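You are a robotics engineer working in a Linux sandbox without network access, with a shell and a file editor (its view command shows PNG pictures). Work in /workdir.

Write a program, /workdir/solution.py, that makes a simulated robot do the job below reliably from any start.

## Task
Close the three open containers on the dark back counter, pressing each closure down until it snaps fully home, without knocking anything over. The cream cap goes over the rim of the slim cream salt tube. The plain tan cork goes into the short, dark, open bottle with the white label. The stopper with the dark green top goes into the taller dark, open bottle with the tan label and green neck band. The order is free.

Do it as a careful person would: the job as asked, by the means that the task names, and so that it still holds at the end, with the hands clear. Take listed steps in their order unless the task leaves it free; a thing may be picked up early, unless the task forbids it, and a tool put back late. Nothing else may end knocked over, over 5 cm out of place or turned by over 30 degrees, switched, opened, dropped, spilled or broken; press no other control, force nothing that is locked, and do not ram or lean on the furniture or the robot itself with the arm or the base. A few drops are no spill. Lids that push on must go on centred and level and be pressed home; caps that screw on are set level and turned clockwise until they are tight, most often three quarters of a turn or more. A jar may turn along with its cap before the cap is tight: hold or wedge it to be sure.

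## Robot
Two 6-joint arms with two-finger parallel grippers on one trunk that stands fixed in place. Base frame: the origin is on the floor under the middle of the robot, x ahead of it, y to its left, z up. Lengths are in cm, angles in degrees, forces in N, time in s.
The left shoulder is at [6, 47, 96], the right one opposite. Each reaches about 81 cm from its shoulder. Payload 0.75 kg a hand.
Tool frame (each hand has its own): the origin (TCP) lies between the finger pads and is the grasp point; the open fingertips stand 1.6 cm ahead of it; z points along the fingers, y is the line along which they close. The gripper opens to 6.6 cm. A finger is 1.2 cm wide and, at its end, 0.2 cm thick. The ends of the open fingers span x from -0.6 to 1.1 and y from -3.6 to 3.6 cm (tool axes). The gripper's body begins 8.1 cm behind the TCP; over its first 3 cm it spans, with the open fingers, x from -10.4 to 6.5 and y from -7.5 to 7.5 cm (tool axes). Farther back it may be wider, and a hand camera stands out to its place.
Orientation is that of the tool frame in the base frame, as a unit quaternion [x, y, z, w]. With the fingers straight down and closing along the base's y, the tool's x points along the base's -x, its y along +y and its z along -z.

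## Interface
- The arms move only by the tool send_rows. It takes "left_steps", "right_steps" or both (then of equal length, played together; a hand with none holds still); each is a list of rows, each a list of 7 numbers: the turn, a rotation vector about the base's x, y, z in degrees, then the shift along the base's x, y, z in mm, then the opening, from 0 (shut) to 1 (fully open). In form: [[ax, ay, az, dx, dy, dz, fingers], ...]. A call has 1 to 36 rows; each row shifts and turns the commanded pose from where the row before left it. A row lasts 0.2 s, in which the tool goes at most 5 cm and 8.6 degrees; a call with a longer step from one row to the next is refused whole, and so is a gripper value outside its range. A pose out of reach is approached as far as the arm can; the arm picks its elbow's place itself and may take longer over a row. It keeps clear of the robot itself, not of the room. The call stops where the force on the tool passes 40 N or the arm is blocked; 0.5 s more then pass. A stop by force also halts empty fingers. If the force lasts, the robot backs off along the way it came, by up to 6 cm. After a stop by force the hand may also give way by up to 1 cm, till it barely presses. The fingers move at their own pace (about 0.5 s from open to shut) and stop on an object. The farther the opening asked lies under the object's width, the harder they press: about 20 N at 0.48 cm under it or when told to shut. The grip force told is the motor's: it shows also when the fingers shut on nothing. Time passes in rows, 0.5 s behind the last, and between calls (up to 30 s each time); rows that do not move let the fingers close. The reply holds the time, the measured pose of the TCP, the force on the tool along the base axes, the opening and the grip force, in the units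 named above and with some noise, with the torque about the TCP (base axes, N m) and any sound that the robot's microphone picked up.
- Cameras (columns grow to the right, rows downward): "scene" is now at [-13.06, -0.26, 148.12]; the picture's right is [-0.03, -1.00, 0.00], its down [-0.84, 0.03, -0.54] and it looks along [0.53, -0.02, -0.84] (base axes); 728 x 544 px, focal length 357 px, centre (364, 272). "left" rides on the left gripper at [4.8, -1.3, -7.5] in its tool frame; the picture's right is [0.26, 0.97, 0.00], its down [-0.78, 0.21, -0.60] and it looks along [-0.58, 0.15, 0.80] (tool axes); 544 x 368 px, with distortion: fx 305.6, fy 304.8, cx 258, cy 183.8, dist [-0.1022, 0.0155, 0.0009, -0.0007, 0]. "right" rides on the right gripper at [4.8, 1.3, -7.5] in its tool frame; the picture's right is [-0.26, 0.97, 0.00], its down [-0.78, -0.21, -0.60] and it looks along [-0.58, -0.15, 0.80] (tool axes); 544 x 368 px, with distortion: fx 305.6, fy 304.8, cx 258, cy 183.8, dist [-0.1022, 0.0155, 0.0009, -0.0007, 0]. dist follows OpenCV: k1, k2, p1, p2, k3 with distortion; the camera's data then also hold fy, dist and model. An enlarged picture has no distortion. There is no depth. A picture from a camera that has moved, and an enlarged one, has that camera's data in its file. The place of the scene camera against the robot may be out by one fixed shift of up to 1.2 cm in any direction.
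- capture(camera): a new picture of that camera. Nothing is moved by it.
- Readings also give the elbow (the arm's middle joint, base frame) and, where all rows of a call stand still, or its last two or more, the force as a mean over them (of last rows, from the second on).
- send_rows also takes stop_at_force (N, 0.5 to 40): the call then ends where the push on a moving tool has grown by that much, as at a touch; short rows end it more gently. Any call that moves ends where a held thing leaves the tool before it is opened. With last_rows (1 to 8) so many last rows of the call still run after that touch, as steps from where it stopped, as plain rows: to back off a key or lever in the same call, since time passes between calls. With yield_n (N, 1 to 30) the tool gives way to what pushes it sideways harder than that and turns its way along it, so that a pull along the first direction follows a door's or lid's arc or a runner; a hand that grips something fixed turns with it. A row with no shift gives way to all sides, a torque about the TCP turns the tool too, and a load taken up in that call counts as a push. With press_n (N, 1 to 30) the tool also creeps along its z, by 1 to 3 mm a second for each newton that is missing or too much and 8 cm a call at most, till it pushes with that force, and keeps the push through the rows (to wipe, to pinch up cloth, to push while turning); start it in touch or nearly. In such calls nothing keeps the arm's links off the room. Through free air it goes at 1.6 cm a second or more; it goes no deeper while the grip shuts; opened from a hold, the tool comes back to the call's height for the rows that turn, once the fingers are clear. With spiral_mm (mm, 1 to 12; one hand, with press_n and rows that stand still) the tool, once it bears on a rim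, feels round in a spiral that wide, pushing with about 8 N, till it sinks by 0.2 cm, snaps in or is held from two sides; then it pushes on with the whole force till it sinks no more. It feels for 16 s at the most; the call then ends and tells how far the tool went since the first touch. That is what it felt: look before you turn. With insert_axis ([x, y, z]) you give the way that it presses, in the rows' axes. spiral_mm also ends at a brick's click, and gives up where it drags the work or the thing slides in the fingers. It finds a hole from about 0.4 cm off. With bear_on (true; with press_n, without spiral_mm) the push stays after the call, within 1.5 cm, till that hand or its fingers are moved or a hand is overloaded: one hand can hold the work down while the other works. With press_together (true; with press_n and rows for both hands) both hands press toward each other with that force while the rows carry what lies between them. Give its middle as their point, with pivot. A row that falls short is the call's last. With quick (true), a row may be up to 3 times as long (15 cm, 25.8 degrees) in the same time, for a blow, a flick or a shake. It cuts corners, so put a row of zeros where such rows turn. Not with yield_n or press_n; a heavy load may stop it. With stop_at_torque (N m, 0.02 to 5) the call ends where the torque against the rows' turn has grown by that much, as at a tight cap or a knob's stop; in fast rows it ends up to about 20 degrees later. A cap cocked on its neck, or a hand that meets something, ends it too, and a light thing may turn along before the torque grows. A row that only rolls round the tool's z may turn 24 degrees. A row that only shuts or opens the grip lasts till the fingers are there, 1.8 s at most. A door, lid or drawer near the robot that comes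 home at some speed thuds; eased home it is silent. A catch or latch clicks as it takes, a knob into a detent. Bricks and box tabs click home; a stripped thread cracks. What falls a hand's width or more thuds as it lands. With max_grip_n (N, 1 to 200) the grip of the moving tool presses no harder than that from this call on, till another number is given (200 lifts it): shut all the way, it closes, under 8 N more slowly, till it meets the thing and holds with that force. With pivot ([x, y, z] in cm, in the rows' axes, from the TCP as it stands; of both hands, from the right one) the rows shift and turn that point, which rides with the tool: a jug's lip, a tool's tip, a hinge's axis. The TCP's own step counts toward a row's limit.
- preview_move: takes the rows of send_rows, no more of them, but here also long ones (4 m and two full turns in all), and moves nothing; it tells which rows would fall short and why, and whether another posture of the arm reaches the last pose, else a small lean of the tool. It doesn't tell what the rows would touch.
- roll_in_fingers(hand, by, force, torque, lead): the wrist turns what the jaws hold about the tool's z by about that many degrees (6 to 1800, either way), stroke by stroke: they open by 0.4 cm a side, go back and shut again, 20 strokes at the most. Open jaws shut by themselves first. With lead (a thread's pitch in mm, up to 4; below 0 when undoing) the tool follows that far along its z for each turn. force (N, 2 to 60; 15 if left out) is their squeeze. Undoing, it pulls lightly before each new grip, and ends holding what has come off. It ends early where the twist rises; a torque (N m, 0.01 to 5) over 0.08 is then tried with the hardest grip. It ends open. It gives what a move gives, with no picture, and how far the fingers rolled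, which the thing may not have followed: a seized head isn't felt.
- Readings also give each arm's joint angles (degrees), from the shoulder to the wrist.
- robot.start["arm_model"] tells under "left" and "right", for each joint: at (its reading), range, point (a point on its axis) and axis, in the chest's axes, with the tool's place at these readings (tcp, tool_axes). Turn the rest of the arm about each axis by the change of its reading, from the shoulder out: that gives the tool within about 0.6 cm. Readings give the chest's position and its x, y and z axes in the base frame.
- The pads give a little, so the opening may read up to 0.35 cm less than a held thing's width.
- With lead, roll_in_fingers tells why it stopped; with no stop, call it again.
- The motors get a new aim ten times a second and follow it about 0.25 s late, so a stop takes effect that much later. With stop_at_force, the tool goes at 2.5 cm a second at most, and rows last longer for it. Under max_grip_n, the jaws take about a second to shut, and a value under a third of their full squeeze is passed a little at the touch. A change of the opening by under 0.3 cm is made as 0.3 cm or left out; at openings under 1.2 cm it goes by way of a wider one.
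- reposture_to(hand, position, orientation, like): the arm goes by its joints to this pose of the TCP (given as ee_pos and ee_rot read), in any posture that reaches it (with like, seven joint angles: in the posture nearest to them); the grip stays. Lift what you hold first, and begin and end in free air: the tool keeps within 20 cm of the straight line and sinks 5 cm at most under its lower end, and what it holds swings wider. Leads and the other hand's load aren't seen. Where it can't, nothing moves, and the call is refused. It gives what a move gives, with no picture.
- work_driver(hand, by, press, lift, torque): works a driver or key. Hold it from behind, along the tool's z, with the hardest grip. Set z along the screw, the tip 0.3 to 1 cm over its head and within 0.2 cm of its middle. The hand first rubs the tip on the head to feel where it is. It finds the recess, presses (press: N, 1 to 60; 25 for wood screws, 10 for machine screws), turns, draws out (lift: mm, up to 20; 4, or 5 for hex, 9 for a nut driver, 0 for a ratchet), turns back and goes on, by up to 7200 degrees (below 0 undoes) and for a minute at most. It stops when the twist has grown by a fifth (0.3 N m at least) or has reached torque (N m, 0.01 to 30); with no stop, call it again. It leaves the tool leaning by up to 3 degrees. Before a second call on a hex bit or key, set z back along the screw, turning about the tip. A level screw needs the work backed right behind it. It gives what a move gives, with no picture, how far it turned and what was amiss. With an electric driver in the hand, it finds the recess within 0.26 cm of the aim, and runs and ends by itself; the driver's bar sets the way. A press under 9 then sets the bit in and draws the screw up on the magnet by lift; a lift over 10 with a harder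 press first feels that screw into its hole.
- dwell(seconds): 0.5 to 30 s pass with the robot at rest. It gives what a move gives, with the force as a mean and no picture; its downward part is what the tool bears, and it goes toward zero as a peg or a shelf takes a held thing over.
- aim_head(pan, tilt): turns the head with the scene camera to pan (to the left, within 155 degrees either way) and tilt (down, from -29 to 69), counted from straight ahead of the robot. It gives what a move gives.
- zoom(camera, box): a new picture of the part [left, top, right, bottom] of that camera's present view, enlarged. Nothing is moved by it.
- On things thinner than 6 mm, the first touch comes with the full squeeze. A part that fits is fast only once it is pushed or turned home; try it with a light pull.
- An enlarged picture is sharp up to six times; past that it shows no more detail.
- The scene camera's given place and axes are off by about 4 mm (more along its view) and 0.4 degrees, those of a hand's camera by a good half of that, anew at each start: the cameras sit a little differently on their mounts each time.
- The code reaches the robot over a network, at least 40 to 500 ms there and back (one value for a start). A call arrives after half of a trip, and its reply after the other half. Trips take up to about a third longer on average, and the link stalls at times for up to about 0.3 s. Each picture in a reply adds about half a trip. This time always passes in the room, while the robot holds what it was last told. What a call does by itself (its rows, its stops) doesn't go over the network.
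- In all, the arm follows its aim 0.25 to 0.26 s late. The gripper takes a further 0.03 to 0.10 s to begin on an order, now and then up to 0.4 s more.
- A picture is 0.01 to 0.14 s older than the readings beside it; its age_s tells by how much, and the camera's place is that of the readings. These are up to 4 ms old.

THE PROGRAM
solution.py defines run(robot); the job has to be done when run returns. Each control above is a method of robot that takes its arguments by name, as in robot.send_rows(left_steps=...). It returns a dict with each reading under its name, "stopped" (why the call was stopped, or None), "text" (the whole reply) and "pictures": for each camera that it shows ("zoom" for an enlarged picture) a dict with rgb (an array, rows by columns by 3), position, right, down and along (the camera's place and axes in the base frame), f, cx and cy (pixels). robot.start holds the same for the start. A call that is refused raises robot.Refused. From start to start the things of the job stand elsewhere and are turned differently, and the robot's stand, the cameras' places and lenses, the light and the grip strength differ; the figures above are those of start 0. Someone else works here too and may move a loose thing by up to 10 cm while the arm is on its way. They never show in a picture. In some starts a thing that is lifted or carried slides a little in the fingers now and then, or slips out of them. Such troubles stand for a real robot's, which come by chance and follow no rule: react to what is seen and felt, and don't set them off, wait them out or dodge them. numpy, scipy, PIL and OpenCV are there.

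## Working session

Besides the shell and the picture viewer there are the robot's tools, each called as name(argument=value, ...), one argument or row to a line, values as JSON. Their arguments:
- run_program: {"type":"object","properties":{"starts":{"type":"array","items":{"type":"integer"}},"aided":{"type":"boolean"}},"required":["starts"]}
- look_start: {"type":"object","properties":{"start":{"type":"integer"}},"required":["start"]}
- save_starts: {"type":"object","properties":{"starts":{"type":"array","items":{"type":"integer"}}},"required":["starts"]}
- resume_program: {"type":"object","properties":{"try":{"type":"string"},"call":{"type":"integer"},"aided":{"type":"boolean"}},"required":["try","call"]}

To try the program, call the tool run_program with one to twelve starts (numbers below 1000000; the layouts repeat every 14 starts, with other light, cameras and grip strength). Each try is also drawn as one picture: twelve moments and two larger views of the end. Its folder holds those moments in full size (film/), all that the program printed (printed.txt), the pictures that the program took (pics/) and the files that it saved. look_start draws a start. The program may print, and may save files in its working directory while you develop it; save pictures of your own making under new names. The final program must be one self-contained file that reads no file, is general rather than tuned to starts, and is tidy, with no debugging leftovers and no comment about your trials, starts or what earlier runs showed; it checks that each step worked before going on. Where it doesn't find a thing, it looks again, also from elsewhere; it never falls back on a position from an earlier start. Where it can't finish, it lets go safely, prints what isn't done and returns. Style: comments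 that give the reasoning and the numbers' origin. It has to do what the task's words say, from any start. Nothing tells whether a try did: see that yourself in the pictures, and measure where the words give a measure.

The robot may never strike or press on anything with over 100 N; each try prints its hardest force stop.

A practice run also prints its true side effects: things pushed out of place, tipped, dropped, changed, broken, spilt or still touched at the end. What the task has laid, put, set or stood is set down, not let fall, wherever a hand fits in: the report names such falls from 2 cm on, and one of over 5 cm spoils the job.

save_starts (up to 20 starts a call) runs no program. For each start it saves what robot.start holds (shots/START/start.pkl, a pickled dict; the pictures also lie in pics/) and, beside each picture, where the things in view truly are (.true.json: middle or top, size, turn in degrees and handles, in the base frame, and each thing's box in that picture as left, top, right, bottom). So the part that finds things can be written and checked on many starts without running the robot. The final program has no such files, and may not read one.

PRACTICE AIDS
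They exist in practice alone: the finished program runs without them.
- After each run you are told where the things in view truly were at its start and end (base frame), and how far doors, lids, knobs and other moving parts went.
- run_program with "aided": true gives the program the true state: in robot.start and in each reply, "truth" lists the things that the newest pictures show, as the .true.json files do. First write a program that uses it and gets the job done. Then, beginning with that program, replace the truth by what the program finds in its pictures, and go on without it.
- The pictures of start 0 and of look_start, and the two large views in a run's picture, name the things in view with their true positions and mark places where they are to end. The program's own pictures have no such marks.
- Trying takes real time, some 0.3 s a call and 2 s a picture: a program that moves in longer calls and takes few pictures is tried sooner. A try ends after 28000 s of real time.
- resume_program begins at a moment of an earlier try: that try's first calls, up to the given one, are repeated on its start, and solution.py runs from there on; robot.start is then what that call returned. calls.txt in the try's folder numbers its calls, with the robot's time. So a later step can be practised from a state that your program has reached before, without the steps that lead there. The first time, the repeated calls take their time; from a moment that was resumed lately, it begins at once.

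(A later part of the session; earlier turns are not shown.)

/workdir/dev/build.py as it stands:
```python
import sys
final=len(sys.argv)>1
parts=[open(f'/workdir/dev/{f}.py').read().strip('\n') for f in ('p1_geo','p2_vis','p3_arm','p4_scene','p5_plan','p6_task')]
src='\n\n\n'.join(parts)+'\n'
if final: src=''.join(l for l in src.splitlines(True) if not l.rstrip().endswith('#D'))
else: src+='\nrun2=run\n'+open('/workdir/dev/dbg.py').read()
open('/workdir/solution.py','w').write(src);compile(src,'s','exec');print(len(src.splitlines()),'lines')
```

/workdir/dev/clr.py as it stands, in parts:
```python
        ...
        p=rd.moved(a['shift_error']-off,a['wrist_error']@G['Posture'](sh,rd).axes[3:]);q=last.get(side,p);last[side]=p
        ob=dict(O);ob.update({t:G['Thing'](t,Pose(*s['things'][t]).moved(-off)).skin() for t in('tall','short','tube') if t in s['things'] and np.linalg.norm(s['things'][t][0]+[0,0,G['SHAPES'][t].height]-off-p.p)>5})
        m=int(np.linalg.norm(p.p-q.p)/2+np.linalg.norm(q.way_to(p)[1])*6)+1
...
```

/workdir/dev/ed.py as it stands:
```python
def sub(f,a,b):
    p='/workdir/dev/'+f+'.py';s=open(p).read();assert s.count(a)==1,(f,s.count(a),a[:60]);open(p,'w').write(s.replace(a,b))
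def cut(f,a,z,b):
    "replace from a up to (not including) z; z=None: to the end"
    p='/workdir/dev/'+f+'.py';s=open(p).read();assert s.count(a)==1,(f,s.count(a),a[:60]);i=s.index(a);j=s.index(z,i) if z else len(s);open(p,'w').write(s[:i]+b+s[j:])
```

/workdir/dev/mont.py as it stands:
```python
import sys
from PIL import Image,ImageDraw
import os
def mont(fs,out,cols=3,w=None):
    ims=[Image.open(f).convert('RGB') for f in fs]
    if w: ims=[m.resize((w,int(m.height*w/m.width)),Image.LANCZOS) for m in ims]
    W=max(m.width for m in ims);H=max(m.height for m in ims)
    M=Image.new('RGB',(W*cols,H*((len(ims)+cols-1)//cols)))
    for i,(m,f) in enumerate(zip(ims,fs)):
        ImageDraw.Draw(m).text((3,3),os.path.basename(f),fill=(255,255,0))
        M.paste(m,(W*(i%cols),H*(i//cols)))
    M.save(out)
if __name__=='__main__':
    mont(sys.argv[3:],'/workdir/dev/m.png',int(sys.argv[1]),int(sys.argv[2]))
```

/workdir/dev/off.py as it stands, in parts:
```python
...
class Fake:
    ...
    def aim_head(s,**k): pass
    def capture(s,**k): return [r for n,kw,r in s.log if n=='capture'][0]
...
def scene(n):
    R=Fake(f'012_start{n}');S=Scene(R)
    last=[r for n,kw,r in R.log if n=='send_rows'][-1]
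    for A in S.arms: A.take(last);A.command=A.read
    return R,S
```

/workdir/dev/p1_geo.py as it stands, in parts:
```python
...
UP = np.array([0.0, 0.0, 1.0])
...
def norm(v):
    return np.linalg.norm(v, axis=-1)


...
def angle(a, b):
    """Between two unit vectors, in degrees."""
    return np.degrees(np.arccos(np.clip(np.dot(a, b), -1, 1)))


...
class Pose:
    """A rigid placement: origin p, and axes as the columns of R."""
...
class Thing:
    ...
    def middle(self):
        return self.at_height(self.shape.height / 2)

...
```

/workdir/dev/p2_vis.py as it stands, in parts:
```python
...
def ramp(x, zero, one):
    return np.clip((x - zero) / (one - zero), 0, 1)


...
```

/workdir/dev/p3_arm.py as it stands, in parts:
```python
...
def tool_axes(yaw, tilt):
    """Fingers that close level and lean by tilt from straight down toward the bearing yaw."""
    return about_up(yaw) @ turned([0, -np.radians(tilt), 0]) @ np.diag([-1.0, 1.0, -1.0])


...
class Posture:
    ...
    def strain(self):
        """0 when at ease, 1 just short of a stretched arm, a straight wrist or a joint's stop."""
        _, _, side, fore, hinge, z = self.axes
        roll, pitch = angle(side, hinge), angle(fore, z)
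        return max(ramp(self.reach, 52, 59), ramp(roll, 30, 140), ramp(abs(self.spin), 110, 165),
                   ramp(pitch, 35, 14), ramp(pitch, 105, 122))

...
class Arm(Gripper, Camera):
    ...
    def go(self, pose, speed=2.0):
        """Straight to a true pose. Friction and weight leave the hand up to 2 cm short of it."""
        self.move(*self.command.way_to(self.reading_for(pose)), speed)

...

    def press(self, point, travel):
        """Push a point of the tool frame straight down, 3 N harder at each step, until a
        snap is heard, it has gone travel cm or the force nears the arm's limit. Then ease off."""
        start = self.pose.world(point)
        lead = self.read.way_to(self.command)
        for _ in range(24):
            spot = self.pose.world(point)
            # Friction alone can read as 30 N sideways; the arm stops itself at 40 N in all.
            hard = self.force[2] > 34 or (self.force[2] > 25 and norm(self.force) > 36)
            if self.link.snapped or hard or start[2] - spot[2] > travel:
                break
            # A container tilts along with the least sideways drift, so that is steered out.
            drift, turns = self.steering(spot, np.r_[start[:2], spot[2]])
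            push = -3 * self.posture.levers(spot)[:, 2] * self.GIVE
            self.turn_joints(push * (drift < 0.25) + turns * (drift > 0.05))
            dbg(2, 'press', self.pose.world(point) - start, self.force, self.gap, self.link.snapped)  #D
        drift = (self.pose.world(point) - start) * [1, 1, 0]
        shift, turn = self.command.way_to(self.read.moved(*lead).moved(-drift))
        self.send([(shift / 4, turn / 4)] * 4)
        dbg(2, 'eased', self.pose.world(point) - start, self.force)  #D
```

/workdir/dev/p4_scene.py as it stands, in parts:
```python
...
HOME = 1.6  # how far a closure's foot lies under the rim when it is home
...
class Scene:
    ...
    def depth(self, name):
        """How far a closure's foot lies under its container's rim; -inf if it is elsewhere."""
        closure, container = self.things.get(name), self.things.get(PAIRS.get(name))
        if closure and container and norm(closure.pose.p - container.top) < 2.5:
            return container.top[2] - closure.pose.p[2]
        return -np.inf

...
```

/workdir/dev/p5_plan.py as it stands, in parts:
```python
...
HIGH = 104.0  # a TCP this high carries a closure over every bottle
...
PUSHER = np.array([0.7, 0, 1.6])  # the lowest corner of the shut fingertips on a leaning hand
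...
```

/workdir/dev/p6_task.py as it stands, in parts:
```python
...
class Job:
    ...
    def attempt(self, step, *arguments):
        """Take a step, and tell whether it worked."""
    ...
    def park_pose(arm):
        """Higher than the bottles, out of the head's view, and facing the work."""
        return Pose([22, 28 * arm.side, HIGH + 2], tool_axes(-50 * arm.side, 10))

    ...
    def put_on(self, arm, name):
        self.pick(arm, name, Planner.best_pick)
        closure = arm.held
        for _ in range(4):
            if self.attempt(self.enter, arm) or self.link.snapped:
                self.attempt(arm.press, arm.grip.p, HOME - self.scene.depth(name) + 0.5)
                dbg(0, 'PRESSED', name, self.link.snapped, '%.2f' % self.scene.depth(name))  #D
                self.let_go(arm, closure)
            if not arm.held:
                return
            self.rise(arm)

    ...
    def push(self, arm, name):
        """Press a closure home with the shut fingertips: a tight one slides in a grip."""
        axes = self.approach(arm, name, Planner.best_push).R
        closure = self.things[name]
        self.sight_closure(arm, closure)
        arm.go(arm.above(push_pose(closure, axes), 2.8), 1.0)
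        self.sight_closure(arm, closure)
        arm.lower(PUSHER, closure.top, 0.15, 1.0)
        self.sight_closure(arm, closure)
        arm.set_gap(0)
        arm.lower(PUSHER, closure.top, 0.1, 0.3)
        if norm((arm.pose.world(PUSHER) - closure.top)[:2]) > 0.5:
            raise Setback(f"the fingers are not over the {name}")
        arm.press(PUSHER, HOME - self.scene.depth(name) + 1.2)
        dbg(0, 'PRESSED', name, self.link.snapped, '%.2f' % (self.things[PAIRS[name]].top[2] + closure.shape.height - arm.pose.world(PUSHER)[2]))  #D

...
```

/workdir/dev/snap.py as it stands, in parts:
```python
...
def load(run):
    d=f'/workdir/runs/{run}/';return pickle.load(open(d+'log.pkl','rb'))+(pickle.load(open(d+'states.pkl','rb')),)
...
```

run_program(
  starts=[3,5,7,9,11,12,13],
  aided=true,
)

```text
start 3: the program ran to its end; ended at 421 s after 358 calls; force stops 0; side effects: none; picture: runs/019_start3/film.png
truly, at the start (base frame, cm): salt tube middle [43.1, -2.8, 78.4], turned -124.0 degrees; gin bottle middle [32.1, 15.5, 82.1], turned 134.0 degrees; gin bottle middle [40.6, -27.5, 84.5], turned 83.0 degrees; syrup bottle cap middle [51.0, -24.0, 94.6], turned -98.0 degrees; syrup bottle middle [51.0, -24.0, 84.6], turned -98.0 degrees; gin bottle stopper middle [36.0, 6.0, 75.5], turned -90.0 degrees; gin bottle stopper middle [37.0, -10.0, 75.5], turned -90.0 degrees; wine cooler door middle [50.8, -50.1, 97.5], turned to 0.0 degrees (shut 0.0, open 88.0); salt tube cap middle [38.0, -2.0, 75.0], turned -90.0 degrees; vermouth bottle middle [58.5, -40.6, 92.7], turned -97.0 degrees; tall ribbed glass middle [52.0, 17.6, 80.2], turned -46.0 degrees; ribbed glass middle [52.0, 26.0, 78.4], turned -57.0 degrees; amaro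 bottle cap middle [75.0, -18.4, 102.9], turned -108.0 degrees; ball scoop middle [63.4, -46.4, 122.3], turned -145.0 degrees; white aperitif bottle cap middle [59.0, -55.8, 106.7], turned -106.0 degrees; ribbed glass middle [60.5, 8.1, 78.4], turned 9.0 degrees
truly, at the end (base frame, cm): salt tube middle [42.7, -2.9, 78.4], turned -123.0 degrees; gin bottle middle [32.0, 15.5, 82.1], turned 134.0 degrees; gin bottle middle [40.6, -27.5, 84.5], turned 84.0 degrees; gin bottle stopper middle [40.6, -27.5, 95.0], turned -154.0 degrees; gin bottle stopper middle [32.0, 15.5, 90.1], turned 90.0 degrees; syrup bottle cap middle [51.0, -24.0, 94.6], turned -98.0 degrees; wine cooler door middle [50.8, -50.1, 97.5], turned to 0.0 degrees (shut 0.0, open 88.0); vermouth bottle cap middle [58.5, -40.6, 106.2], turned -97.0 degrees; syrup bottle middle [51.0, -24.0, 84.6], turned -98.0 degrees; ribbed glass middle [52.0, 26.0, 78.4], turned -57.0 degrees; tall ribbed glass middle [52.0, 17.6, 80.2], turned -46.0 degrees; salt tube cap middle [42.7, -2.9, 82.1], turned 8.0 degrees; ribbed glass middle [52.0, 34.0, 78.4], turned -68.0 degrees; tall ribbed glass middle [52.0, 42.5, 80.2], turned -79.0 degrees; vermouth bottle middle [58.5, -40.6, 92.7], turned -97.0 degrees
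truly, parts that move: wine cooler door turns from 0 (shut) to 88 (open) degrees: 0 at the start, 0 to 0 on the way, 0 at the end; middle drawer slides from 0 (shut) to 360 (open) mm: 0 at the start, 0 to 0 on the way, 0 at the end
All three closures have snapped home.

start 5: the program ran to its end; ended at 467 s after 314 calls; force stops 0; side effects: none; picture: runs/019_start5/film.png
truly, at the start (base frame, cm): salt tube middle [42.9, 3.4, 78.4], turned 144.0 degrees; gin bottle middle [36.1, 27.7, 82.1], turned 44.0 degrees; gin bottle middle [40.7, -13.6, 84.5], turned 154.0 degrees; syrup bottle cap middle [51.0, -14.0, 94.6], turned -98.0 degrees; gin bottle stopper middle [37.0, 0.0, 75.5], turned -90.0 degrees; syrup bottle middle [51.0, -14.0, 84.6], turned -98.0 degrees; gin bottle stopper middle [36.0, 16.0, 75.5], turned -90.0 degrees; salt tube cap middle [38.0, 8.0, 75.0], turned -90.0 degrees; tall ribbed glass middle [52.0, 27.6, 80.2], turned -46.0 degrees; vermouth bottle cap middle [58.5, -30.6, 106.2], turned -97.0 degrees; wine cooler door middle [50.8, -40.1, 97.5], turned to 0.0 degrees (shut 0.0, open 88.0); ribbed glass middle [52.0, 36.0, 78.4], turned -57.0 degrees; vermouth bottle middle [58.5, -30.6, 92.7], turned -97.0 degrees; ribbed glass middle [60.5, 18.1, 78.4], turned 9.0 degrees; ribbed glass middle [60.5, 26.4, 78.4], turned -2.0 degrees; tall ribbed glass middle [60.5, 34.8, 80.2], turned -13.0 degrees
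truly, at the end (base frame, cm): salt tube middle [42.7, 3.5, 78.4], turned 144.0 degrees; gin bottle middle [36.0, 27.7, 82.1], turned 44.0 degrees; gin bottle middle [40.7, -13.6, 84.5], turned 154.0 degrees; gin bottle stopper middle [36.0, 27.7, 90.1], turned -46.0 degrees; gin bottle stopper middle [40.7, -13.6, 95.0], turned -55.0 degrees; wine cooler door middle [50.8, -40.1, 97.5], turned to 0.0 degrees (shut 0.0, open 88.0); syrup bottle cap middle [51.0, -14.0, 94.6], turned -98.0 degrees; vermouth bottle cap middle [58.5, -30.6, 106.2], turned -97.0 degrees; tall ribbed glass middle [52.0, 27.6, 80.2], turned -46.0 degrees; ribbed glass middle [52.0, 36.0, 78.4], turned -57.0 degrees; salt tube cap middle [42.7, 3.5, 82.1], turned -128.0 degrees; white aperitif bottle cap middle [59.0, -45.8, 106.7], turned -106.0 degrees; vermouth bottle middle [58.5, -30.6, 92.7], turned -97.0 degrees; syrup bottle middle [51.0, -14.0, 84.6], turned -98.0 degrees; ribbed glass middle [52.0, 44.0, 78.4], turned -68.0 degrees; ball scoop middle [63.4, -36.4, 122.3], turned -145.0 degrees
truly, parts that move: wine cooler door turns from 0 (shut) to 88 (open) degrees: 0 at the start, 0 to 0 on the way, 0 at the end; middle drawer slides from 0 (shut) to 360 (open) mm: 0 at the start, 0 to 0 on the way, 0 at the end
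All three closures have snapped home.

start 7: the program ran to its end; ended at 462 s after 359 calls; force stops 0; side effects: none; picture: runs/019_start7/film.png
truly, at the start (base frame, cm): salt tube middle [32.2, -1.2, 78.4], turned 178.0 degrees; gin bottle middle [32.5, 15.2, 82.1], turned -33.0 degrees; gin bottle middle [37.1, -23.8, 84.5], turned 47.0 degrees; syrup bottle cap middle [51.0, -24.0, 94.6], turned -98.0 degrees; syrup bottle middle [51.0, -24.0, 84.6], turned -98.0 degrees; gin bottle stopper middle [37.0, -10.0, 75.5], turned -90.0 degrees; gin bottle stopper middle [36.0, 6.0, 75.5], turned -90.0 degrees; wine cooler door middle [50.8, -50.1, 97.5], turned to 0.0 degrees (shut 0.0, open 88.0); salt tube cap middle [38.0, -2.0, 75.0], turned -90.0 degrees; vermouth bottle middle [58.5, -40.6, 92.7], turned -97.0 degrees; tall ribbed glass middle [52.0, 17.6, 80.2], turned -46.0 degrees; amaro bottle cap middle [75.0, -18.4, 102.9], turned -108.0 degrees; snack dish middle [65.0, -8.7, 79.6], turned -90.0 degrees; ball scoop middle [63.4, -46.4, 122.3], turned -145.0 degrees; ribbed glass middle [52.0, 26.0, 78.4], turned -57.0 degrees; snack dish middle [65.0, -8.7, 78.8], turned -90.0 degrees
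truly, at the end (base frame, cm): salt tube middle [31.9, -1.4, 78.4], turned 178.0 degrees; gin bottle middle [32.5, 15.2, 82.1], turned -33.0 degrees; gin bottle middle [37.1, -23.8, 84.5], turned 47.0 degrees; gin bottle stopper middle [37.1, -23.8, 95.0], turned -77.0 degrees; gin bottle stopper middle [32.5, 15.2, 90.1], turned -30.0 degrees; syrup bottle cap middle [51.0, -24.0, 94.6], turned -98.0 degrees; wine cooler door middle [50.8, -50.1, 97.5], turned to 0.0 degrees (shut 0.0, open 88.0); salt tube cap middle [31.9, -1.4, 82.1], turned -99.0 degrees; vermouth bottle cap middle [58.5, -40.6, 106.2], turned -97.0 degrees; syrup bottle middle [51.0, -24.0, 84.6], turned -98.0 degrees; tall ribbed glass middle [52.0, 17.6, 80.2], turned -46.0 degrees; ribbed glass middle [52.0, 26.0, 78.4], turned -57.0 degrees; ribbed glass middle [52.0, 34.0, 78.4], turned -68.0 degrees; tall ribbed glass middle [52.0, 42.5, 80.2], turned -79.0 degrees; vermouth bottle middle [58.5, -40.6, 92.7], turned -97.0 degrees
truly, parts that move: wine cooler door turns from 0 (shut) to 88 (open) degrees: 0 at the start, 0 to 0 on the way, 0 at the end; middle drawer slides from 0 (shut) to 360 (open) mm: 0 at the start, 0 to 0 on the way, 0 at the end
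All three closures have snapped home.

start 9: the program ran to its end; ended at 343 s after 280 calls; force stops 0; side effects: none; picture: runs/019_start9/film.png
truly, at the start (base frame, cm): salt tube middle [37.6, -1.4, 78.4], turned -97.0 degrees; gin bottle middle [42.7, 21.7, 82.1], turned -38.0 degrees; gin bottle middle [45.7, -25.2, 84.5], turned -91.0 degrees; gin bottle stopper middle [41.0, 6.0, 75.5], turned -90.0 degrees; syrup bottle cap middle [56.0, -24.0, 94.6], turned -98.0 degrees; salt tube cap middle [43.0, -2.0, 75.0], turned -90.0 degrees; gin bottle stopper middle [42.0, -10.0, 75.5], turned -90.0 degrees; tall ribbed glass middle [57.0, 17.6, 80.2], turned -46.0 degrees; ribbed glass middle [57.0, 26.0, 78.4], turned -57.0 degrees; syrup bottle middle [56.0, -24.0, 84.6], turned -98.0 degrees
truly, at the end (base frame, cm): salt tube middle [37.5, -1.6, 78.4], turned -97.0 degrees; gin bottle middle [42.7, 21.7, 82.1], turned -38.0 degrees; gin bottle middle [45.7, -25.3, 84.5], turned -90.0 degrees; gin bottle stopper middle [45.7, -25.3, 95.0], turned -171.0 degrees; gin bottle stopper middle [42.7, 21.7, 90.1], turned -75.0 degrees; syrup bottle cap middle [56.0, -24.0, 94.6], turned -98.0 degrees; salt tube cap middle [37.5, -1.6, 82.1], turned -101.0 degrees; wine cooler door middle [55.8, -50.1, 97.5], turned to 0.0 degrees (shut 0.0, open 88.0); syrup bottle middle [56.0, -24.0, 84.6], turned -98.0 degrees; vermouth bottle cap middle [63.5, -40.6, 106.2], turned -97.0 degrees; ribbed glass middle [57.0, 26.0, 78.4], turned -57.0 degrees; tall ribbed glass middle [57.0, 17.6, 80.2], turned -46.0 degrees; ribbed glass middle [57.0, 34.0, 78.4], turned -68.0 degrees; tall ribbed glass middle [57.0, 42.5, 80.2], turned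 -79.0 degrees
truly, parts that move: wine cooler door turns from 0 (shut) to 88 (open) degrees: 0 at the start, 0 to 0 on the way, 0 at the end; middle drawer slides from 0 (shut) to 360 (open) mm: 0 at the start, 0 to 0 on the way, 0 at the end
All three closures have snapped home.

start 11: the program ran to its end; ended at 309 s after 331 calls; force stops 0; side effects: none; picture: runs/019_start11/film.png
truly, at the start (base frame, cm): salt tube middle [46.7, 5.3, 78.4], turned 84.0 degrees; gin bottle middle [30.9, 18.8, 82.1], turned 38.0 degrees; gin bottle middle [33.9, -11.1, 84.5], turned -177.0 degrees; syrup bottle cap middle [51.0, -19.0, 94.6], turned -98.0 degrees; tall ribbed glass middle [52.0, 22.6, 80.2], turned -46.0 degrees; gin bottle stopper middle [37.0, -5.0, 75.5], turned -90.0 degrees; syrup bottle middle [51.0, -19.0, 84.6], turned -98.0 degrees; gin bottle stopper middle [36.0, 11.0, 75.5], turned -90.0 degrees; ribbed glass middle [52.0, 31.0, 78.4], turned -57.0 degrees; salt tube cap middle [38.0, 3.0, 75.0], turned -90.0 degrees; ribbed glass middle [52.0, 39.0, 78.4], turned -68.0 degrees; tall ribbed glass middle [60.5, 29.8, 80.2], turned -13.0 degrees; ribbed glass middle [60.5, 21.4, 78.4], turned -2.0 degrees; ribbed glass middle [60.5, 13.1, 78.4], turned 9.0 degrees; wine cooler door middle [50.8, -45.1, 97.5], turned to 0.0 degrees (shut 0.0, open 88.0); tall ribbed glass middle [52.0, 47.5, 80.2], turned -79.0 degrees
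truly, at the end (base frame, cm): salt tube middle [46.5, 5.3, 78.4], turned 83.0 degrees; gin bottle middle [30.9, 18.8, 82.1], turned 38.0 degrees; gin bottle middle [33.9, -11.1, 84.5], turned -177.0 degrees; gin bottle stopper middle [30.9, 18.8, 90.1], turned 124.0 degrees; gin bottle stopper middle [33.9, -11.1, 95.0], turned -66.0 degrees; syrup bottle cap middle [51.0, -19.0, 94.6], turned -98.0 degrees; wine cooler door middle [50.8, -45.1, 97.5], turned to 0.0 degrees (shut 0.0, open 88.0); vermouth bottle cap middle [58.5, -35.6, 106.2], turned -97.0 degrees; tall ribbed glass middle [52.0, 22.6, 80.2], turned -46.0 degrees; ribbed glass middle [52.0, 31.0, 78.4], turned -57.0 degrees; syrup bottle middle [51.0, -19.0, 84.6], turned -98.0 degrees; salt tube cap middle [46.5, 5.3, 82.1], turned -138.0 degrees; ribbed glass middle [52.0, 39.0, 78.4], turned -68.0 degrees; vermouth bottle middle [58.5, -35.6, 92.7], turned -97.0 degrees; tall ribbed glass middle [52.0, 47.5, 80.2], turned -79.0 degrees; white aperitif bottle cap middle [59.0, -50.8, 106.7], turned -106.0 degrees
truly, parts that move: wine cooler door turns from 0 (shut) to 88 (open) degrees: 0 at the start, 0 to 0 on the way, 0 at the end; middle drawer slides from 0 (shut) to 360 (open) mm: 0 at the start, 0 to 0 on the way, 0 at the end
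All three closures have snapped home.

start 12: the program ran to its end; ended at 300 s after 312 calls; force stops 0; side effects: none; picture: runs/019_start12/film.png
truly, at the start (base frame, cm): salt tube middle [37.1, -9.4, 78.4], turned -144.0 degrees; gin bottle middle [30.3, 13.5, 82.1], turned -169.0 degrees; gin bottle middle [33.5, -17.1, 84.5], turned 23.0 degrees; syrup bottle cap middle [46.0, -24.0, 94.6], turned -98.0 degrees; vermouth bottle cap middle [53.5, -40.6, 106.2], turned -97.0 degrees; syrup bottle middle [46.0, -24.0, 84.6], turned -98.0 degrees; gin bottle stopper middle [31.0, 6.0, 75.5], turned -90.0 degrees; wine cooler door middle [45.8, -50.1, 97.5], turned to 0.0 degrees (shut 0.0, open 88.0); tall ribbed glass middle [47.0, 17.6, 80.2], turned -46.0 degrees; vermouth bottle middle [53.5, -40.6, 92.7], turned -97.0 degrees; gin bottle stopper middle [32.0, -10.0, 75.5], turned -90.0 degrees; salt tube cap middle [33.0, -2.0, 75.0], turned -90.0 degrees; amaro bottle cap middle [70.0, -18.4, 102.9], turned -108.0 degrees; ribbed glass middle [47.0, 26.0, 78.4], turned -57.0 degrees; ball scoop middle [58.4, -46.4, 122.3], turned -145.0 degrees; ribbed glass middle [55.5, 8.1, 78.4], turned 9.0 degrees
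truly, at the end (base frame, cm): salt tube middle [36.9, -9.5, 78.4], turned -143.0 degrees; gin bottle middle [30.3, 13.4, 82.1], turned -169.0 degrees; gin bottle middle [33.5, -17.1, 84.5], turned 23.0 degrees; gin bottle stopper middle [33.5, -17.1, 95.0], turned 6.0 degrees; gin bottle stopper middle [30.3, 13.4, 90.1], turned 153.0 degrees; syrup bottle cap middle [46.0, -24.0, 94.6], turned -98.0 degrees; wine cooler door middle [45.8, -50.1, 97.5], turned to 0.0 degrees (shut 0.0, open 88.0); vermouth bottle cap middle [53.5, -40.6, 106.2], turned -97.0 degrees; salt tube cap middle [36.9, -9.5, 82.1], turned 101.0 degrees; syrup bottle middle [46.0, -24.0, 84.6], turned -98.0 degrees; tall ribbed glass middle [47.0, 17.6, 80.2], turned -46.0 degrees; ribbed glass middle [47.0, 26.0, 78.4], turned -57.0 degrees; ribbed glass middle [47.0, 34.0, 78.4], turned -68.0 degrees; tall ribbed glass middle [47.0, 42.5, 80.2], turned -79.0 degrees; vermouth bottle middle [53.5, -40.6, 92.7], turned -97.0 degrees; tall ribbed glass middle [55.5, 24.8, 80.2], turned -13.0 degrees
truly, parts that move: wine cooler door turns from 0 (shut) to 88 (open) degrees: 0 at the start, 0 to 0 on the way, 0 at the end
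All three closures have snapped home.

start 13: the program ran to its end; ended at 327 s after 333 calls; force stops 0; side effects: none; picture: runs/019_start13/film.png
truly, at the start (base frame, cm): salt tube middle [35.3, 13.7, 78.4], turned 7.0 degrees; gin bottle middle [35.1, 28.7, 82.1], turned 100.0 degrees; gin bottle middle [38.5, -2.1, 84.5], turned -94.0 degrees; syrup bottle cap middle [46.0, -14.0, 94.6], turned -98.0 degrees; gin bottle stopper middle [32.0, 0.0, 75.5], turned -90.0 degrees; syrup bottle middle [46.0, -14.0, 84.6], turned -98.0 degrees; salt tube cap middle [33.0, 8.0, 75.0], turned -90.0 degrees; gin bottle stopper middle [31.0, 16.0, 75.5], turned -90.0 degrees; vermouth bottle cap middle [53.5, -30.6, 106.2], turned -97.0 degrees; tall ribbed glass middle [47.0, 27.6, 80.2], turned -46.0 degrees; wine cooler door middle [45.8, -40.1, 97.5], turned to 0.0 degrees (shut 0.0, open 88.0); vermouth bottle middle [53.5, -30.6, 92.7], turned -97.0 degrees; snack dish middle [60.0, 1.3, 79.6], turned -90.0 degrees; snack dish middle [60.0, 1.3, 78.8], turned -90.0 degrees; snack dish middle [60.0, 1.3, 78.1], turned -90.0 degrees; snack dish middle [60.0, 1.3, 77.3], turned -90.0 degrees
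truly, at the end (base frame, cm): salt tube middle [34.9, 14.1, 78.4], turned 7.0 degrees; gin bottle middle [35.1, 28.7, 82.1], turned 100.0 degrees; gin bottle middle [38.5, -2.1, 84.5], turned -95.0 degrees; gin bottle stopper middle [35.1, 28.7, 90.1], turned -122.0 degrees; wine cooler door middle [45.8, -40.1, 97.5], turned to 0.0 degrees (shut 0.0, open 88.0); salt tube cap middle [34.9, 14.1, 82.1], turned 125.0 degrees; syrup bottle cap middle [46.0, -14.0, 94.6], turned -98.0 degrees; vermouth bottle cap middle [53.5, -30.6, 106.2], turned -97.0 degrees; gin bottle stopper middle [38.5, -2.1, 95.0], turned -161.0 degrees; tall ribbed glass middle [47.0, 27.6, 80.2], turned -46.0 degrees; ribbed glass middle [47.0, 36.0, 78.4], turned -57.0 degrees; white aperitif bottle cap middle [54.0, -45.8, 106.7], turned -106.0 degrees; vermouth bottle middle [53.5, -30.6, 92.7], turned -97.0 degrees; syrup bottle middle [46.0, -14.0, 84.6], turned -98.0 degrees; ribbed glass middle [47.0, 44.0, 78.4], turned -68.0 degrees; ball scoop middle [58.4, -36.4, 122.3], turned -145.0 degrees
truly, parts that move: wine cooler door turns from 0 (shut) to 88 (open) degrees: 0 at the start, 0 to 0 on the way, 0 at the end
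All three closures have snapped home.
```

```bash
cd /workdir/dev; python3 rep.py 019; python3 clr.py 019; grep -h cooler ../runs/019*/dbg.txt
```

```text
019_start3 calls 358 All three closures have snapped home. 
  [14]  cork l 4.14 60/20 ->-122/22 IN nosnap F39 dr0.17 d1.87 
  [120]  stopper r 4.23 0/20 ->-45/21 r IN SNAP F18 dr0.14 d1.60 
  [222]  cap r 3.98 0/20 ->112/21 IN SNAP F18 dr0.17 d1.82 
  [315] PUSH cork l 2.70 -60/8 SNAP F23 dr0.05 d1.55
019_start5 calls 314 All three closures have snapped home. 
  [14]  cork l 3.01 36/10 ->80/11 IN SNAP F19 dr0.22 d1.75 
  [101]  stopper r 2.76 60/10 ->100/11 IN SNAP F8 dr0.09 d1.53 
  [194]  cap l 3.39 -72/20 ->-109/21 r IN SNAP F22 dr0.29 d1.69
019_start7 calls 359 All three closures have snapped home. 
  [14]  cork l 5.44 156/10 slid0.3[52] ->-147/12 IN SNAP F16 dr0.18 d1.52 
  [140]  stopper r 2.80 48/10 ->65/11 r IN SNAP F17 dr0.09 d1.59 
  [250]  cap r 3.71 144/20 ->133/21 r IN SNAP F14 dr0.24 d1.76
019_start9 calls 280 All three closures have snapped home. 
  [14]  cork l 2.40 -72/10 ->-60/12 slid0.3[60] IN SNAP F12 dr0.22 d1.62 
  [102]  stopper r 4.83 36/20 ->-33/21 IN SNAP F28 dr0.13 d1.58 
  [190]  cap r 4.77 144/20 ->133/20 IN SNAP F24 dr0.24 d1.63
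019_start11 calls 331 All three closures have snapped home. 
  [14]  cork l 4.62 84/30 ->-75/33 slid0.3[67] IN SNAP F18 dr0.17 d1.57 
  [109]  stopper l 5.07 -108/40 ->-86/39 IN SNAP F17 dr0.11 d1.58 
  [194]  cap l 3.57 -36/20 ->-87/20 r r IN SNAP F15 dr0.29 d1.67
019_start12 calls 312 All three closures have snapped home. 
  [14]  cork l 6.25 48/30 ->-73/31 IN SNAP F23 dr0.20 d1.63 
  [107]  stopper r 6.45 -36/40 ->61/40 r IN SNAP F17 dr0.24 d1.56 
  [206]  cap r 4.11 -12/20 ->-177/20 IN SNAP F15 dr0.18 d1.73 route117.0[299]
019_start13 calls 333 All three closures have snapped home. 
  [14]  cork l 3.86 -24/10 ->-52/11 IN #[89]['the right upper arm leant on something, up to 5 N'] #[90]['the right upper arm leant on something, up to 5 N'] #[91]['the right upper arm leant on something, up to 4 N'] #[92]['the right upper arm leant on something, up to 6 N'] #[93]['the right upper arm leant on something, up to 7 N'] #[94]['the right upper arm leant on something, up to 7 N'] nosnap F35 dr0.31 d1.98 
  [109]  stopper l 4.81 -12/40 ->-85/39 IN SNAP F21 dr0.15 d1.53 
  [195]  cap l 5.41 24/30 ->-122/30 slid0.3[244] IN SNAP F14 dr0.16 d1.94 
  [288] PUSH cork l 3.02 -12/8 #[314]['the right upper arm leant on something, up to 5 N'] #[315]['the right upper arm leant on something, up to 5 N'] #[316]['the right upper arm leant on something, up to 6 N'] #[317]['the right upper arm leant on something, up to 7 N'] #[318]['the right upper arm leant on something, up to 9 N', ] #[319]['the right upper arm leant on something, up to 8 N'] SNAP F23 dr0.05 d1.56
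019_start3 [-0.7 -0.6] short 1.1[107l] tall 1.3[209r] handle 1.5[208r] door 1.9[209r] tube 2.1[242r]
019_start5 [-0.1 -0.5] short 1.3[88l] tall 1.5[181r] handle 1.6[150r] tube 2.4[121r] door 2.9[144r]
019_start7 [-0.3  0.5] short 1.4[127l] tube 1.4[42l] tall 1.4[237r]
019_start9 [-0.5 -0.3] tall 1.4[177r] short 1.7[89l] tube 2.0[221r] handle 2.9[170r] door 4.0[170r]
019_start11 [-0.6  0.7] short 1.2[96l] tall 1.2[181l] tube 1.7[127l]
019_start12 [-0.5  0.5] short 0.8[45l] tall 1.2[298r] tube 1.5[121r]
019_start13 [-0.5  0.1] tube 1.0[275l] short 1.3[96l] tall 1.4[182l] glass 3.7[272l]
[14] cooler [ 48.6 -24.8   0. ] 0.94 0.61 cap[38.0, 3.0, 75.0]t0
[14] cooler [ 44.2 -31.2   0. ] 0.86 0.65 cap[33.0, -2.0, 75.0]t0
[14] cooler [ 44.2 -21.6   0. ] 0.92 0.70 cap[33.0, 8.0, 75.0]t0
[14] cooler [ 48.6 -32.8   0. ] 0.78 0.68 cap[38.0, -2.0, 75.0]t0
[14] cooler [ 49.4 -22.    0. ] 0.92 0.65 cap[38.0, 8.0, 75.0]t0
[14] cooler [ 49.4 -30.8   0. ] 0.75 0.65 cap[38.0, -2.0, 75.0]t0
[14] cooler [ 52.2 -31.2   0. ] 0.83 0.61 cap[43.0, -2.0, 75.0]t0
```

```bash
cd /workdir/dev; cat > /tmp/t.py <<'E'
import sys;sys.path.insert(0,'/workdir/dev')
from snap import *
st,log,_=load('019_start13')
for n in (2,4,60,87,89,94,96,318):
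    r=log[n-1][2]
    if 'right_elbow' in r: print(n,r['right_elbow'],r.get('right_joint angles') or r.get('right_joints'),r['right_ee_pos'],r['right_wrist_force'],r['chest position'],r['chest axes'][2],'L',r['left_elbow'],r['left_ee_pos'])
print(st['arm_model']['right'])
E
python3 /tmp/t.py; grep -l leant ../runs/*/dbg.txt; ls ../runs/019_start13/film
```

```text
4 [0.5, -53.3, 125.38] [49.0, -27.0, 0.0, 115.5, 1.3, 82.2, -0.9] [22.04, -27.89, 106.56] [7.3, 9.7, 5.1] [0.0, -0.01, 95.99] [0.0, 0.0, 1.0] L [0.51, 53.4, 125.41] [21.91, 28.02, 106.0]
87 [0.5, -53.3, 125.38] [48.9, -27.0, 0.0, 115.5, 1.3, 82.2, -1.0] [22.05, -27.94, 106.52] [5.2, 9.6, 4.9] [-0.01, -0.01, 95.99] [-0.0001, 0.0, 1.0] L [10.09, 44.6, 126.2] [35.06, 28.75, 92.28]
89 [0.5, -53.3, 125.38] [48.9, -27.0, 0.0, 115.5, 1.3, 82.2, -1.0] [22.05, -27.94, 106.52] [5.6, 8.5, 5.5] [-0.01, -0.01, 95.99] [-0.0001, 0.0, 1.0] L [10.29, 44.49, 126.2] [35.1, 28.73, 92.06]
94 [0.5, -53.3, 125.38] [48.8, -27.0, 0.0, 115.5, 1.3, 82.2, -1.0] [22.04, -27.95, 106.5] [6.1, 8.9, 4.8] [-0.01, -0.02, 95.99] [-0.0001, -0.0001, 1.0] L [10.4, 44.41, 126.09] [35.1, 28.74, 91.83]
96 [0.5, -53.3, 125.38] [48.8, -27.0, 0.0, 115.5, 1.3, 82.2, -1.0] [22.04, -27.95, 106.5] [6.9, 7.8, 5.5] [0.0, -0.01, 95.99] [0.0, 0.0, 1.0] L [9.19, 45.09, 126.4] [34.95, 28.67, 96.57]
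318 [0.5, -53.3, 125.38] [48.8, -27.1, 0.0, 115.6, 1.3, 82.2, -1.0] [22.02, -27.97, 106.48] [5.8, 7.6, 4.8] [-0.01, -0.01, 95.99] [-0.0001, 0.0, 1.0] L [9.99, 44.3, 126.17] [35.65, 28.62, 93.33]
{'at': [61.83, 26.43, 0.0, 53.42, 0.0, 100.88, 61.7], 'range': [[-175.0, 175.0], [-104.0, 70.0], [0.0, 0.0], [2.0, 178.0], [-175.0, 175.0], [-105.0, 126.0], [-175.0, 175.0]], 'point': [[6.0, -47.0, -4.8], [6.0, -47.0, 0.0], [6.0, -47.0, 0.0], [14.82, -30.53, 24.21], [24.12, -13.17, 27.74], [28.76, -4.5, 29.5], [28.7, -4.61, 19.03]], 'axis': [[0.0, 0.0, 1.0], [-0.8815, 0.4721, 0.0], [0.0, 0.0, 0.0], [-0.8815, 0.4721, 0.0], [0.4647, 0.8677, 0.1762], [-0.8815, 0.4721, 0.0], [-0.006, -0.0112, -0.9999]], 'slides': [False, False, False, False, False, False, False], 'tcp': [28.65, -4.72, 9.53], 'tool_axes': [[-1.0, -0.0014, 0.0053], [-0.0015, 0.9999, -0.0112], [-0.0052, -0.0112, -0.9999]]}
../runs/019_start13/dbg.txt
00_0s.png
01_20s.png
02_37s.png
03_63s.png
04_80s.png
05_105s.png
06_128s.png
07_160s.png
08_189s.png
09_236s.png
10_279s.png
11_327s.png
```

View /workdir/runs/019_start13/film.png

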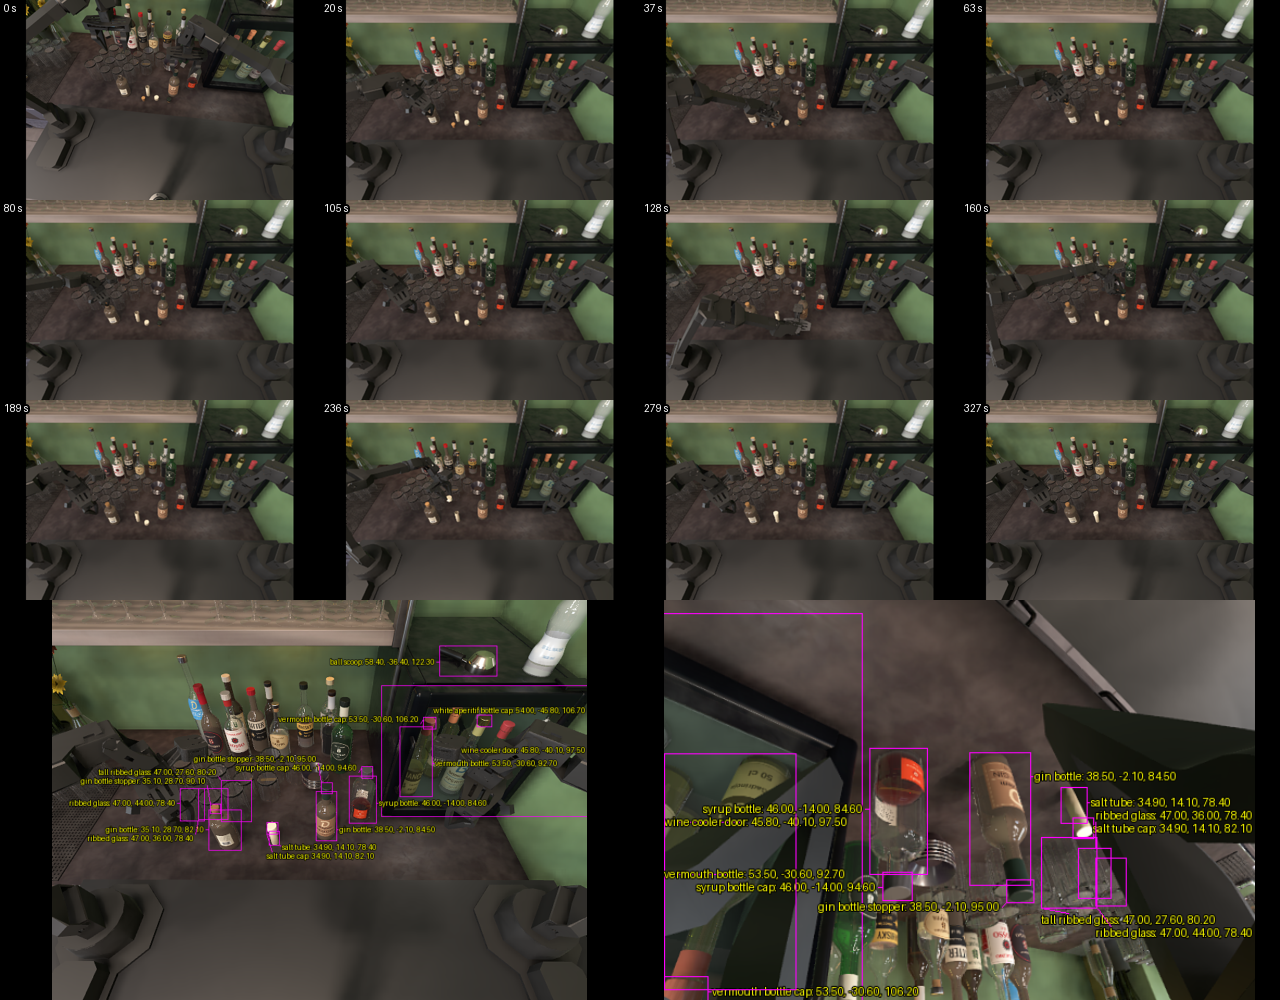

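```bash
cd /workdir/dev; cat xb.py; cat > x3.py <<'E'
def run2(robot):
    job=Job(robot)
    for arm in job.scene.arms: arm.go(Pose([22,25*arm.side,106],tool_axes(-50*arm.side,10)))
    for i,pan in enumerate((-75,75)):
        r=robot.aim_head(pan=pan,tilt=32);p=robot.capture(camera='scene')['pictures']['scene'];cv2.imwrite(f'side{i}.png',np.uint8(np.clip(290*(p['rgb'][:,:,::-1]/255.)**.6,0,255)))
    print(r['right_elbow'],r['left_elbow'])
E
python3 xb.py x3.py
```

```text
# build solution.py with an experiment file appended instead of run()
import sys,subprocess
subprocess.run(['python3','/workdir/dev/build.py']);s=open('/workdir/solution.py').read()
open('/workdir/solution.py','w').write(s+'\n'+open(sys.argv[1]).read())
1769 lines
```

run_program(
  starts=[13],
  aided=true,
)

```text
start 13: the program ran to its end; ended at 12 s after 8 calls; force stops 0; side effects: none; picture: runs/020_start13/film.png
truly, at the start (base frame, cm): salt tube middle [35.3, 13.7, 78.4], turned 7.0 degrees; gin bottle middle [35.1, 28.7, 82.1], turned 100.0 degrees; gin bottle middle [38.5, -2.1, 84.5], turned -94.0 degrees; syrup bottle cap middle [46.0, -14.0, 94.6], turned -98.0 degrees; gin bottle stopper middle [32.0, 0.0, 75.5], turned -90.0 degrees; syrup bottle middle [46.0, -14.0, 84.6], turned -98.0 degrees; salt tube cap middle [33.0, 8.0, 75.0], turned -90.0 degrees; gin bottle stopper middle [31.0, 16.0, 75.5], turned -90.0 degrees; vermouth bottle cap middle [53.5, -30.6, 106.2], turned -97.0 degrees; tall ribbed glass middle [47.0, 27.6, 80.2], turned -46.0 degrees; wine cooler door middle [45.8, -40.1, 97.5], turned to 0.0 degrees (shut 0.0, open 88.0); vermouth bottle middle [53.5, -30.6, 92.7], turned -97.0 degrees; snack dish middle [60.0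, 1.3, 79.6], turned -90.0 degrees; snack dish middle [60.0, 1.3, 78.8], turned -90.0 degrees; snack dish middle [60.0, 1.3, 78.1], turned -90.0 degrees; snack dish middle [60.0, 1.3, 77.3], turned -90.0 degrees
truly, at the end (base frame, cm): salt tube middle [35.3, 13.7, 78.4], turned 7.0 degrees; gin bottle middle [35.1, 28.7, 82.1], turned 100.0 degrees; gin bottle middle [38.5, -2.1, 84.5], turned -94.0 degrees; syrup bottle cap middle [46.0, -14.0, 94.6], turned -98.0 degrees; wine cooler door middle [45.8, -40.1, 97.5], turned to 0.0 degrees (shut 0.0, open 88.0); vermouth bottle cap middle [53.5, -30.6, 106.2], turned -97.0 degrees; gin bottle stopper middle [31.0, 16.0, 75.5], turned -90.0 degrees; tall ribbed glass middle [47.0, 27.6, 80.2], turned -46.0 degrees; salt tube cap middle [33.0, 8.0, 75.0], turned -90.0 degrees; syrup bottle middle [46.0, -14.0, 84.6], turned -98.0 degrees; vermouth bottle middle [53.5, -30.6, 92.7], turned -97.0 degrees; ribbed glass middle [47.0, 36.0, 78.4], turned -57.0 degrees; gin bottle stopper middle [32.0, 0.0, 75.5], turned -90.0 degrees; ribbed glass middle [47.0, 44.0, 78.4], turned -68.0 degrees; tall ribbed glass middle [55.5, 34.8, 80.2], turned -13.0 degrees; ribbed glass middle [55.5, 26.4, 78.4], turned -2.0 degrees
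truly, parts that move: wine cooler door turns from 0 (shut) to 88 (open) degrees: 0 at the start, 0 to 0 on the way, 0 at the end
[2.6, -51.7, 126.02] [2.51, 51.8, 126.01]
```

```bash
cd /workdir/dev; python3 build.py; python3 mont.py 2 640 ../runs/020_start13/side1.png ../runs/020_start13/side0.png
```

```text
1769 lines
```

View /workdir/dev/m.png

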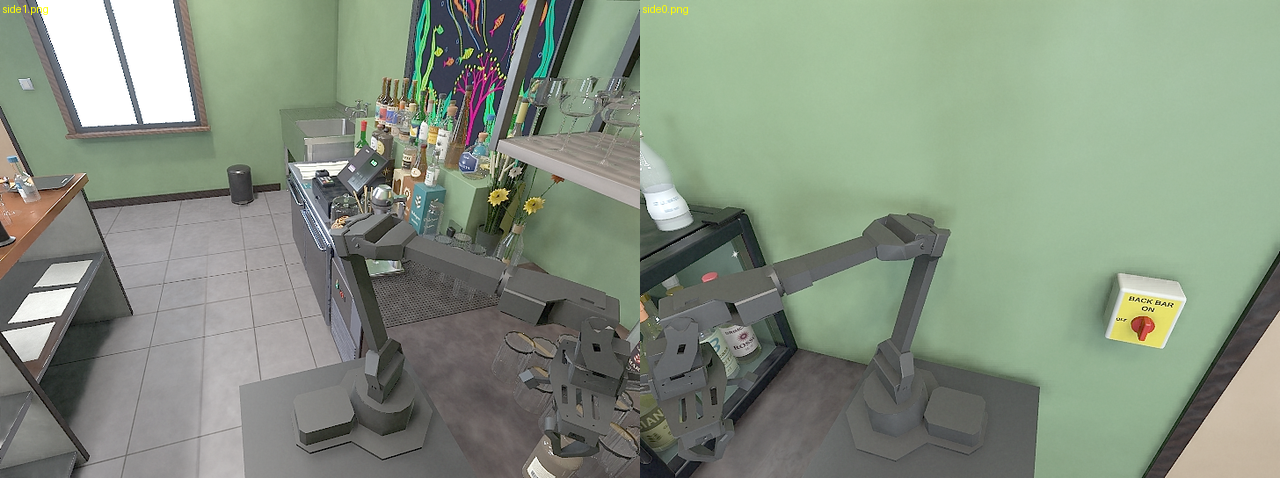

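```bash
cd /workdir/dev; cat > /tmp/e.py <<'E'
import sys;sys.path.insert(0,'/workdir/dev')
from ed import *
sub('p3_arm','''        """0 when at ease, 1 just short of a stretched arm, a straight wrist or a joint's stop."""
        _, _, side, fore, hinge, z = self.axes
        roll, pitch = angle(side, hinge), angle(fore, z)
        return max(ramp(self.reach, 52, 59), ramp(roll, 30, 140), ramp(abs(self.spin), 110, 165),
                   ramp(pitch, 35, 14), ramp(pitch, 105, 122))''','''        """0 when at ease, 1 just short of a stretched arm, a straight wrist, a joint's stop,
        or the wall, which may run right along the robot's side, 60 cm from its middle."""
        _, _, side, fore, hinge, z = self.axes
        roll, pitch = angle(side, hinge), angle(fore, z)
        knuckle = self.points[2] + 5.5 * np.cross(UP, side)  # where the upper arm is cranked
        return max(ramp(self.reach, 52, 59), ramp(roll, 30, 140), ramp(abs(self.spin), 110, 165),
                   ramp(pitch, 35, 14), ramp(pitch, 105, 122), ramp(-knuckle[1], 53, 56))''')
sub('p6_task','Pose([22, 28 * arm.side, HIGH + 2], tool_axes(-50 * arm.side, 10))','Pose([23, 26 * arm.side, HIGH + 2], tool_axes(-50 * arm.side, 0))')
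sub('p3_arm','def press(self, point, travel):','def press(self, point, travel, limit):')
sub('p3_arm',"it has gone travel cm or the force nears the arm's limit. Then ease off.","it has gone travel cm or the force has passed limit N. Then ease off.")
sub('p3_arm','''            # Friction alone can read as 30 N sideways; the arm stops itself at 40 N in all.
            hard = self.force[2] > 34 or (self.force[2] > 25 and norm(self.force) > 36)
            if self.link.snapped or hard or start[2] - spot[2] > travel:''','''            if self.link.snapped or start[2] - spot[2] > travel or self.force[2] > limit:''')
sub('p6_task','''                self.attempt(arm.press, arm.grip.p, HOME - self.scene.depth(name) + 0.5)''','''                # Past 25 N the closure would only slide in the fingers.
                self.attempt(arm.press, arm.grip.p, HOME - self.scene.depth(name) + 0.5, 25)''')
sub('p6_task','''        arm.press(PUSHER, HOME - self.scene.depth(name) + 1.2)''','''        arm.press(PUSHER, HOME - self.scene.depth(name) + 1.2, 36)  # the arm stops itself at 40 N''')
E
python3 /tmp/e.py; python3 build.py
sed -i "s/        ob=dict(O)/        v=53.3+8-cap[1]+r['right_elbow'][1]\n        if v<best.get('wall',(99,))[0]: best['wall']=(v,n,side[0])\n        ob=dict(O)/" clr.py
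```

```text
1770 lines
```

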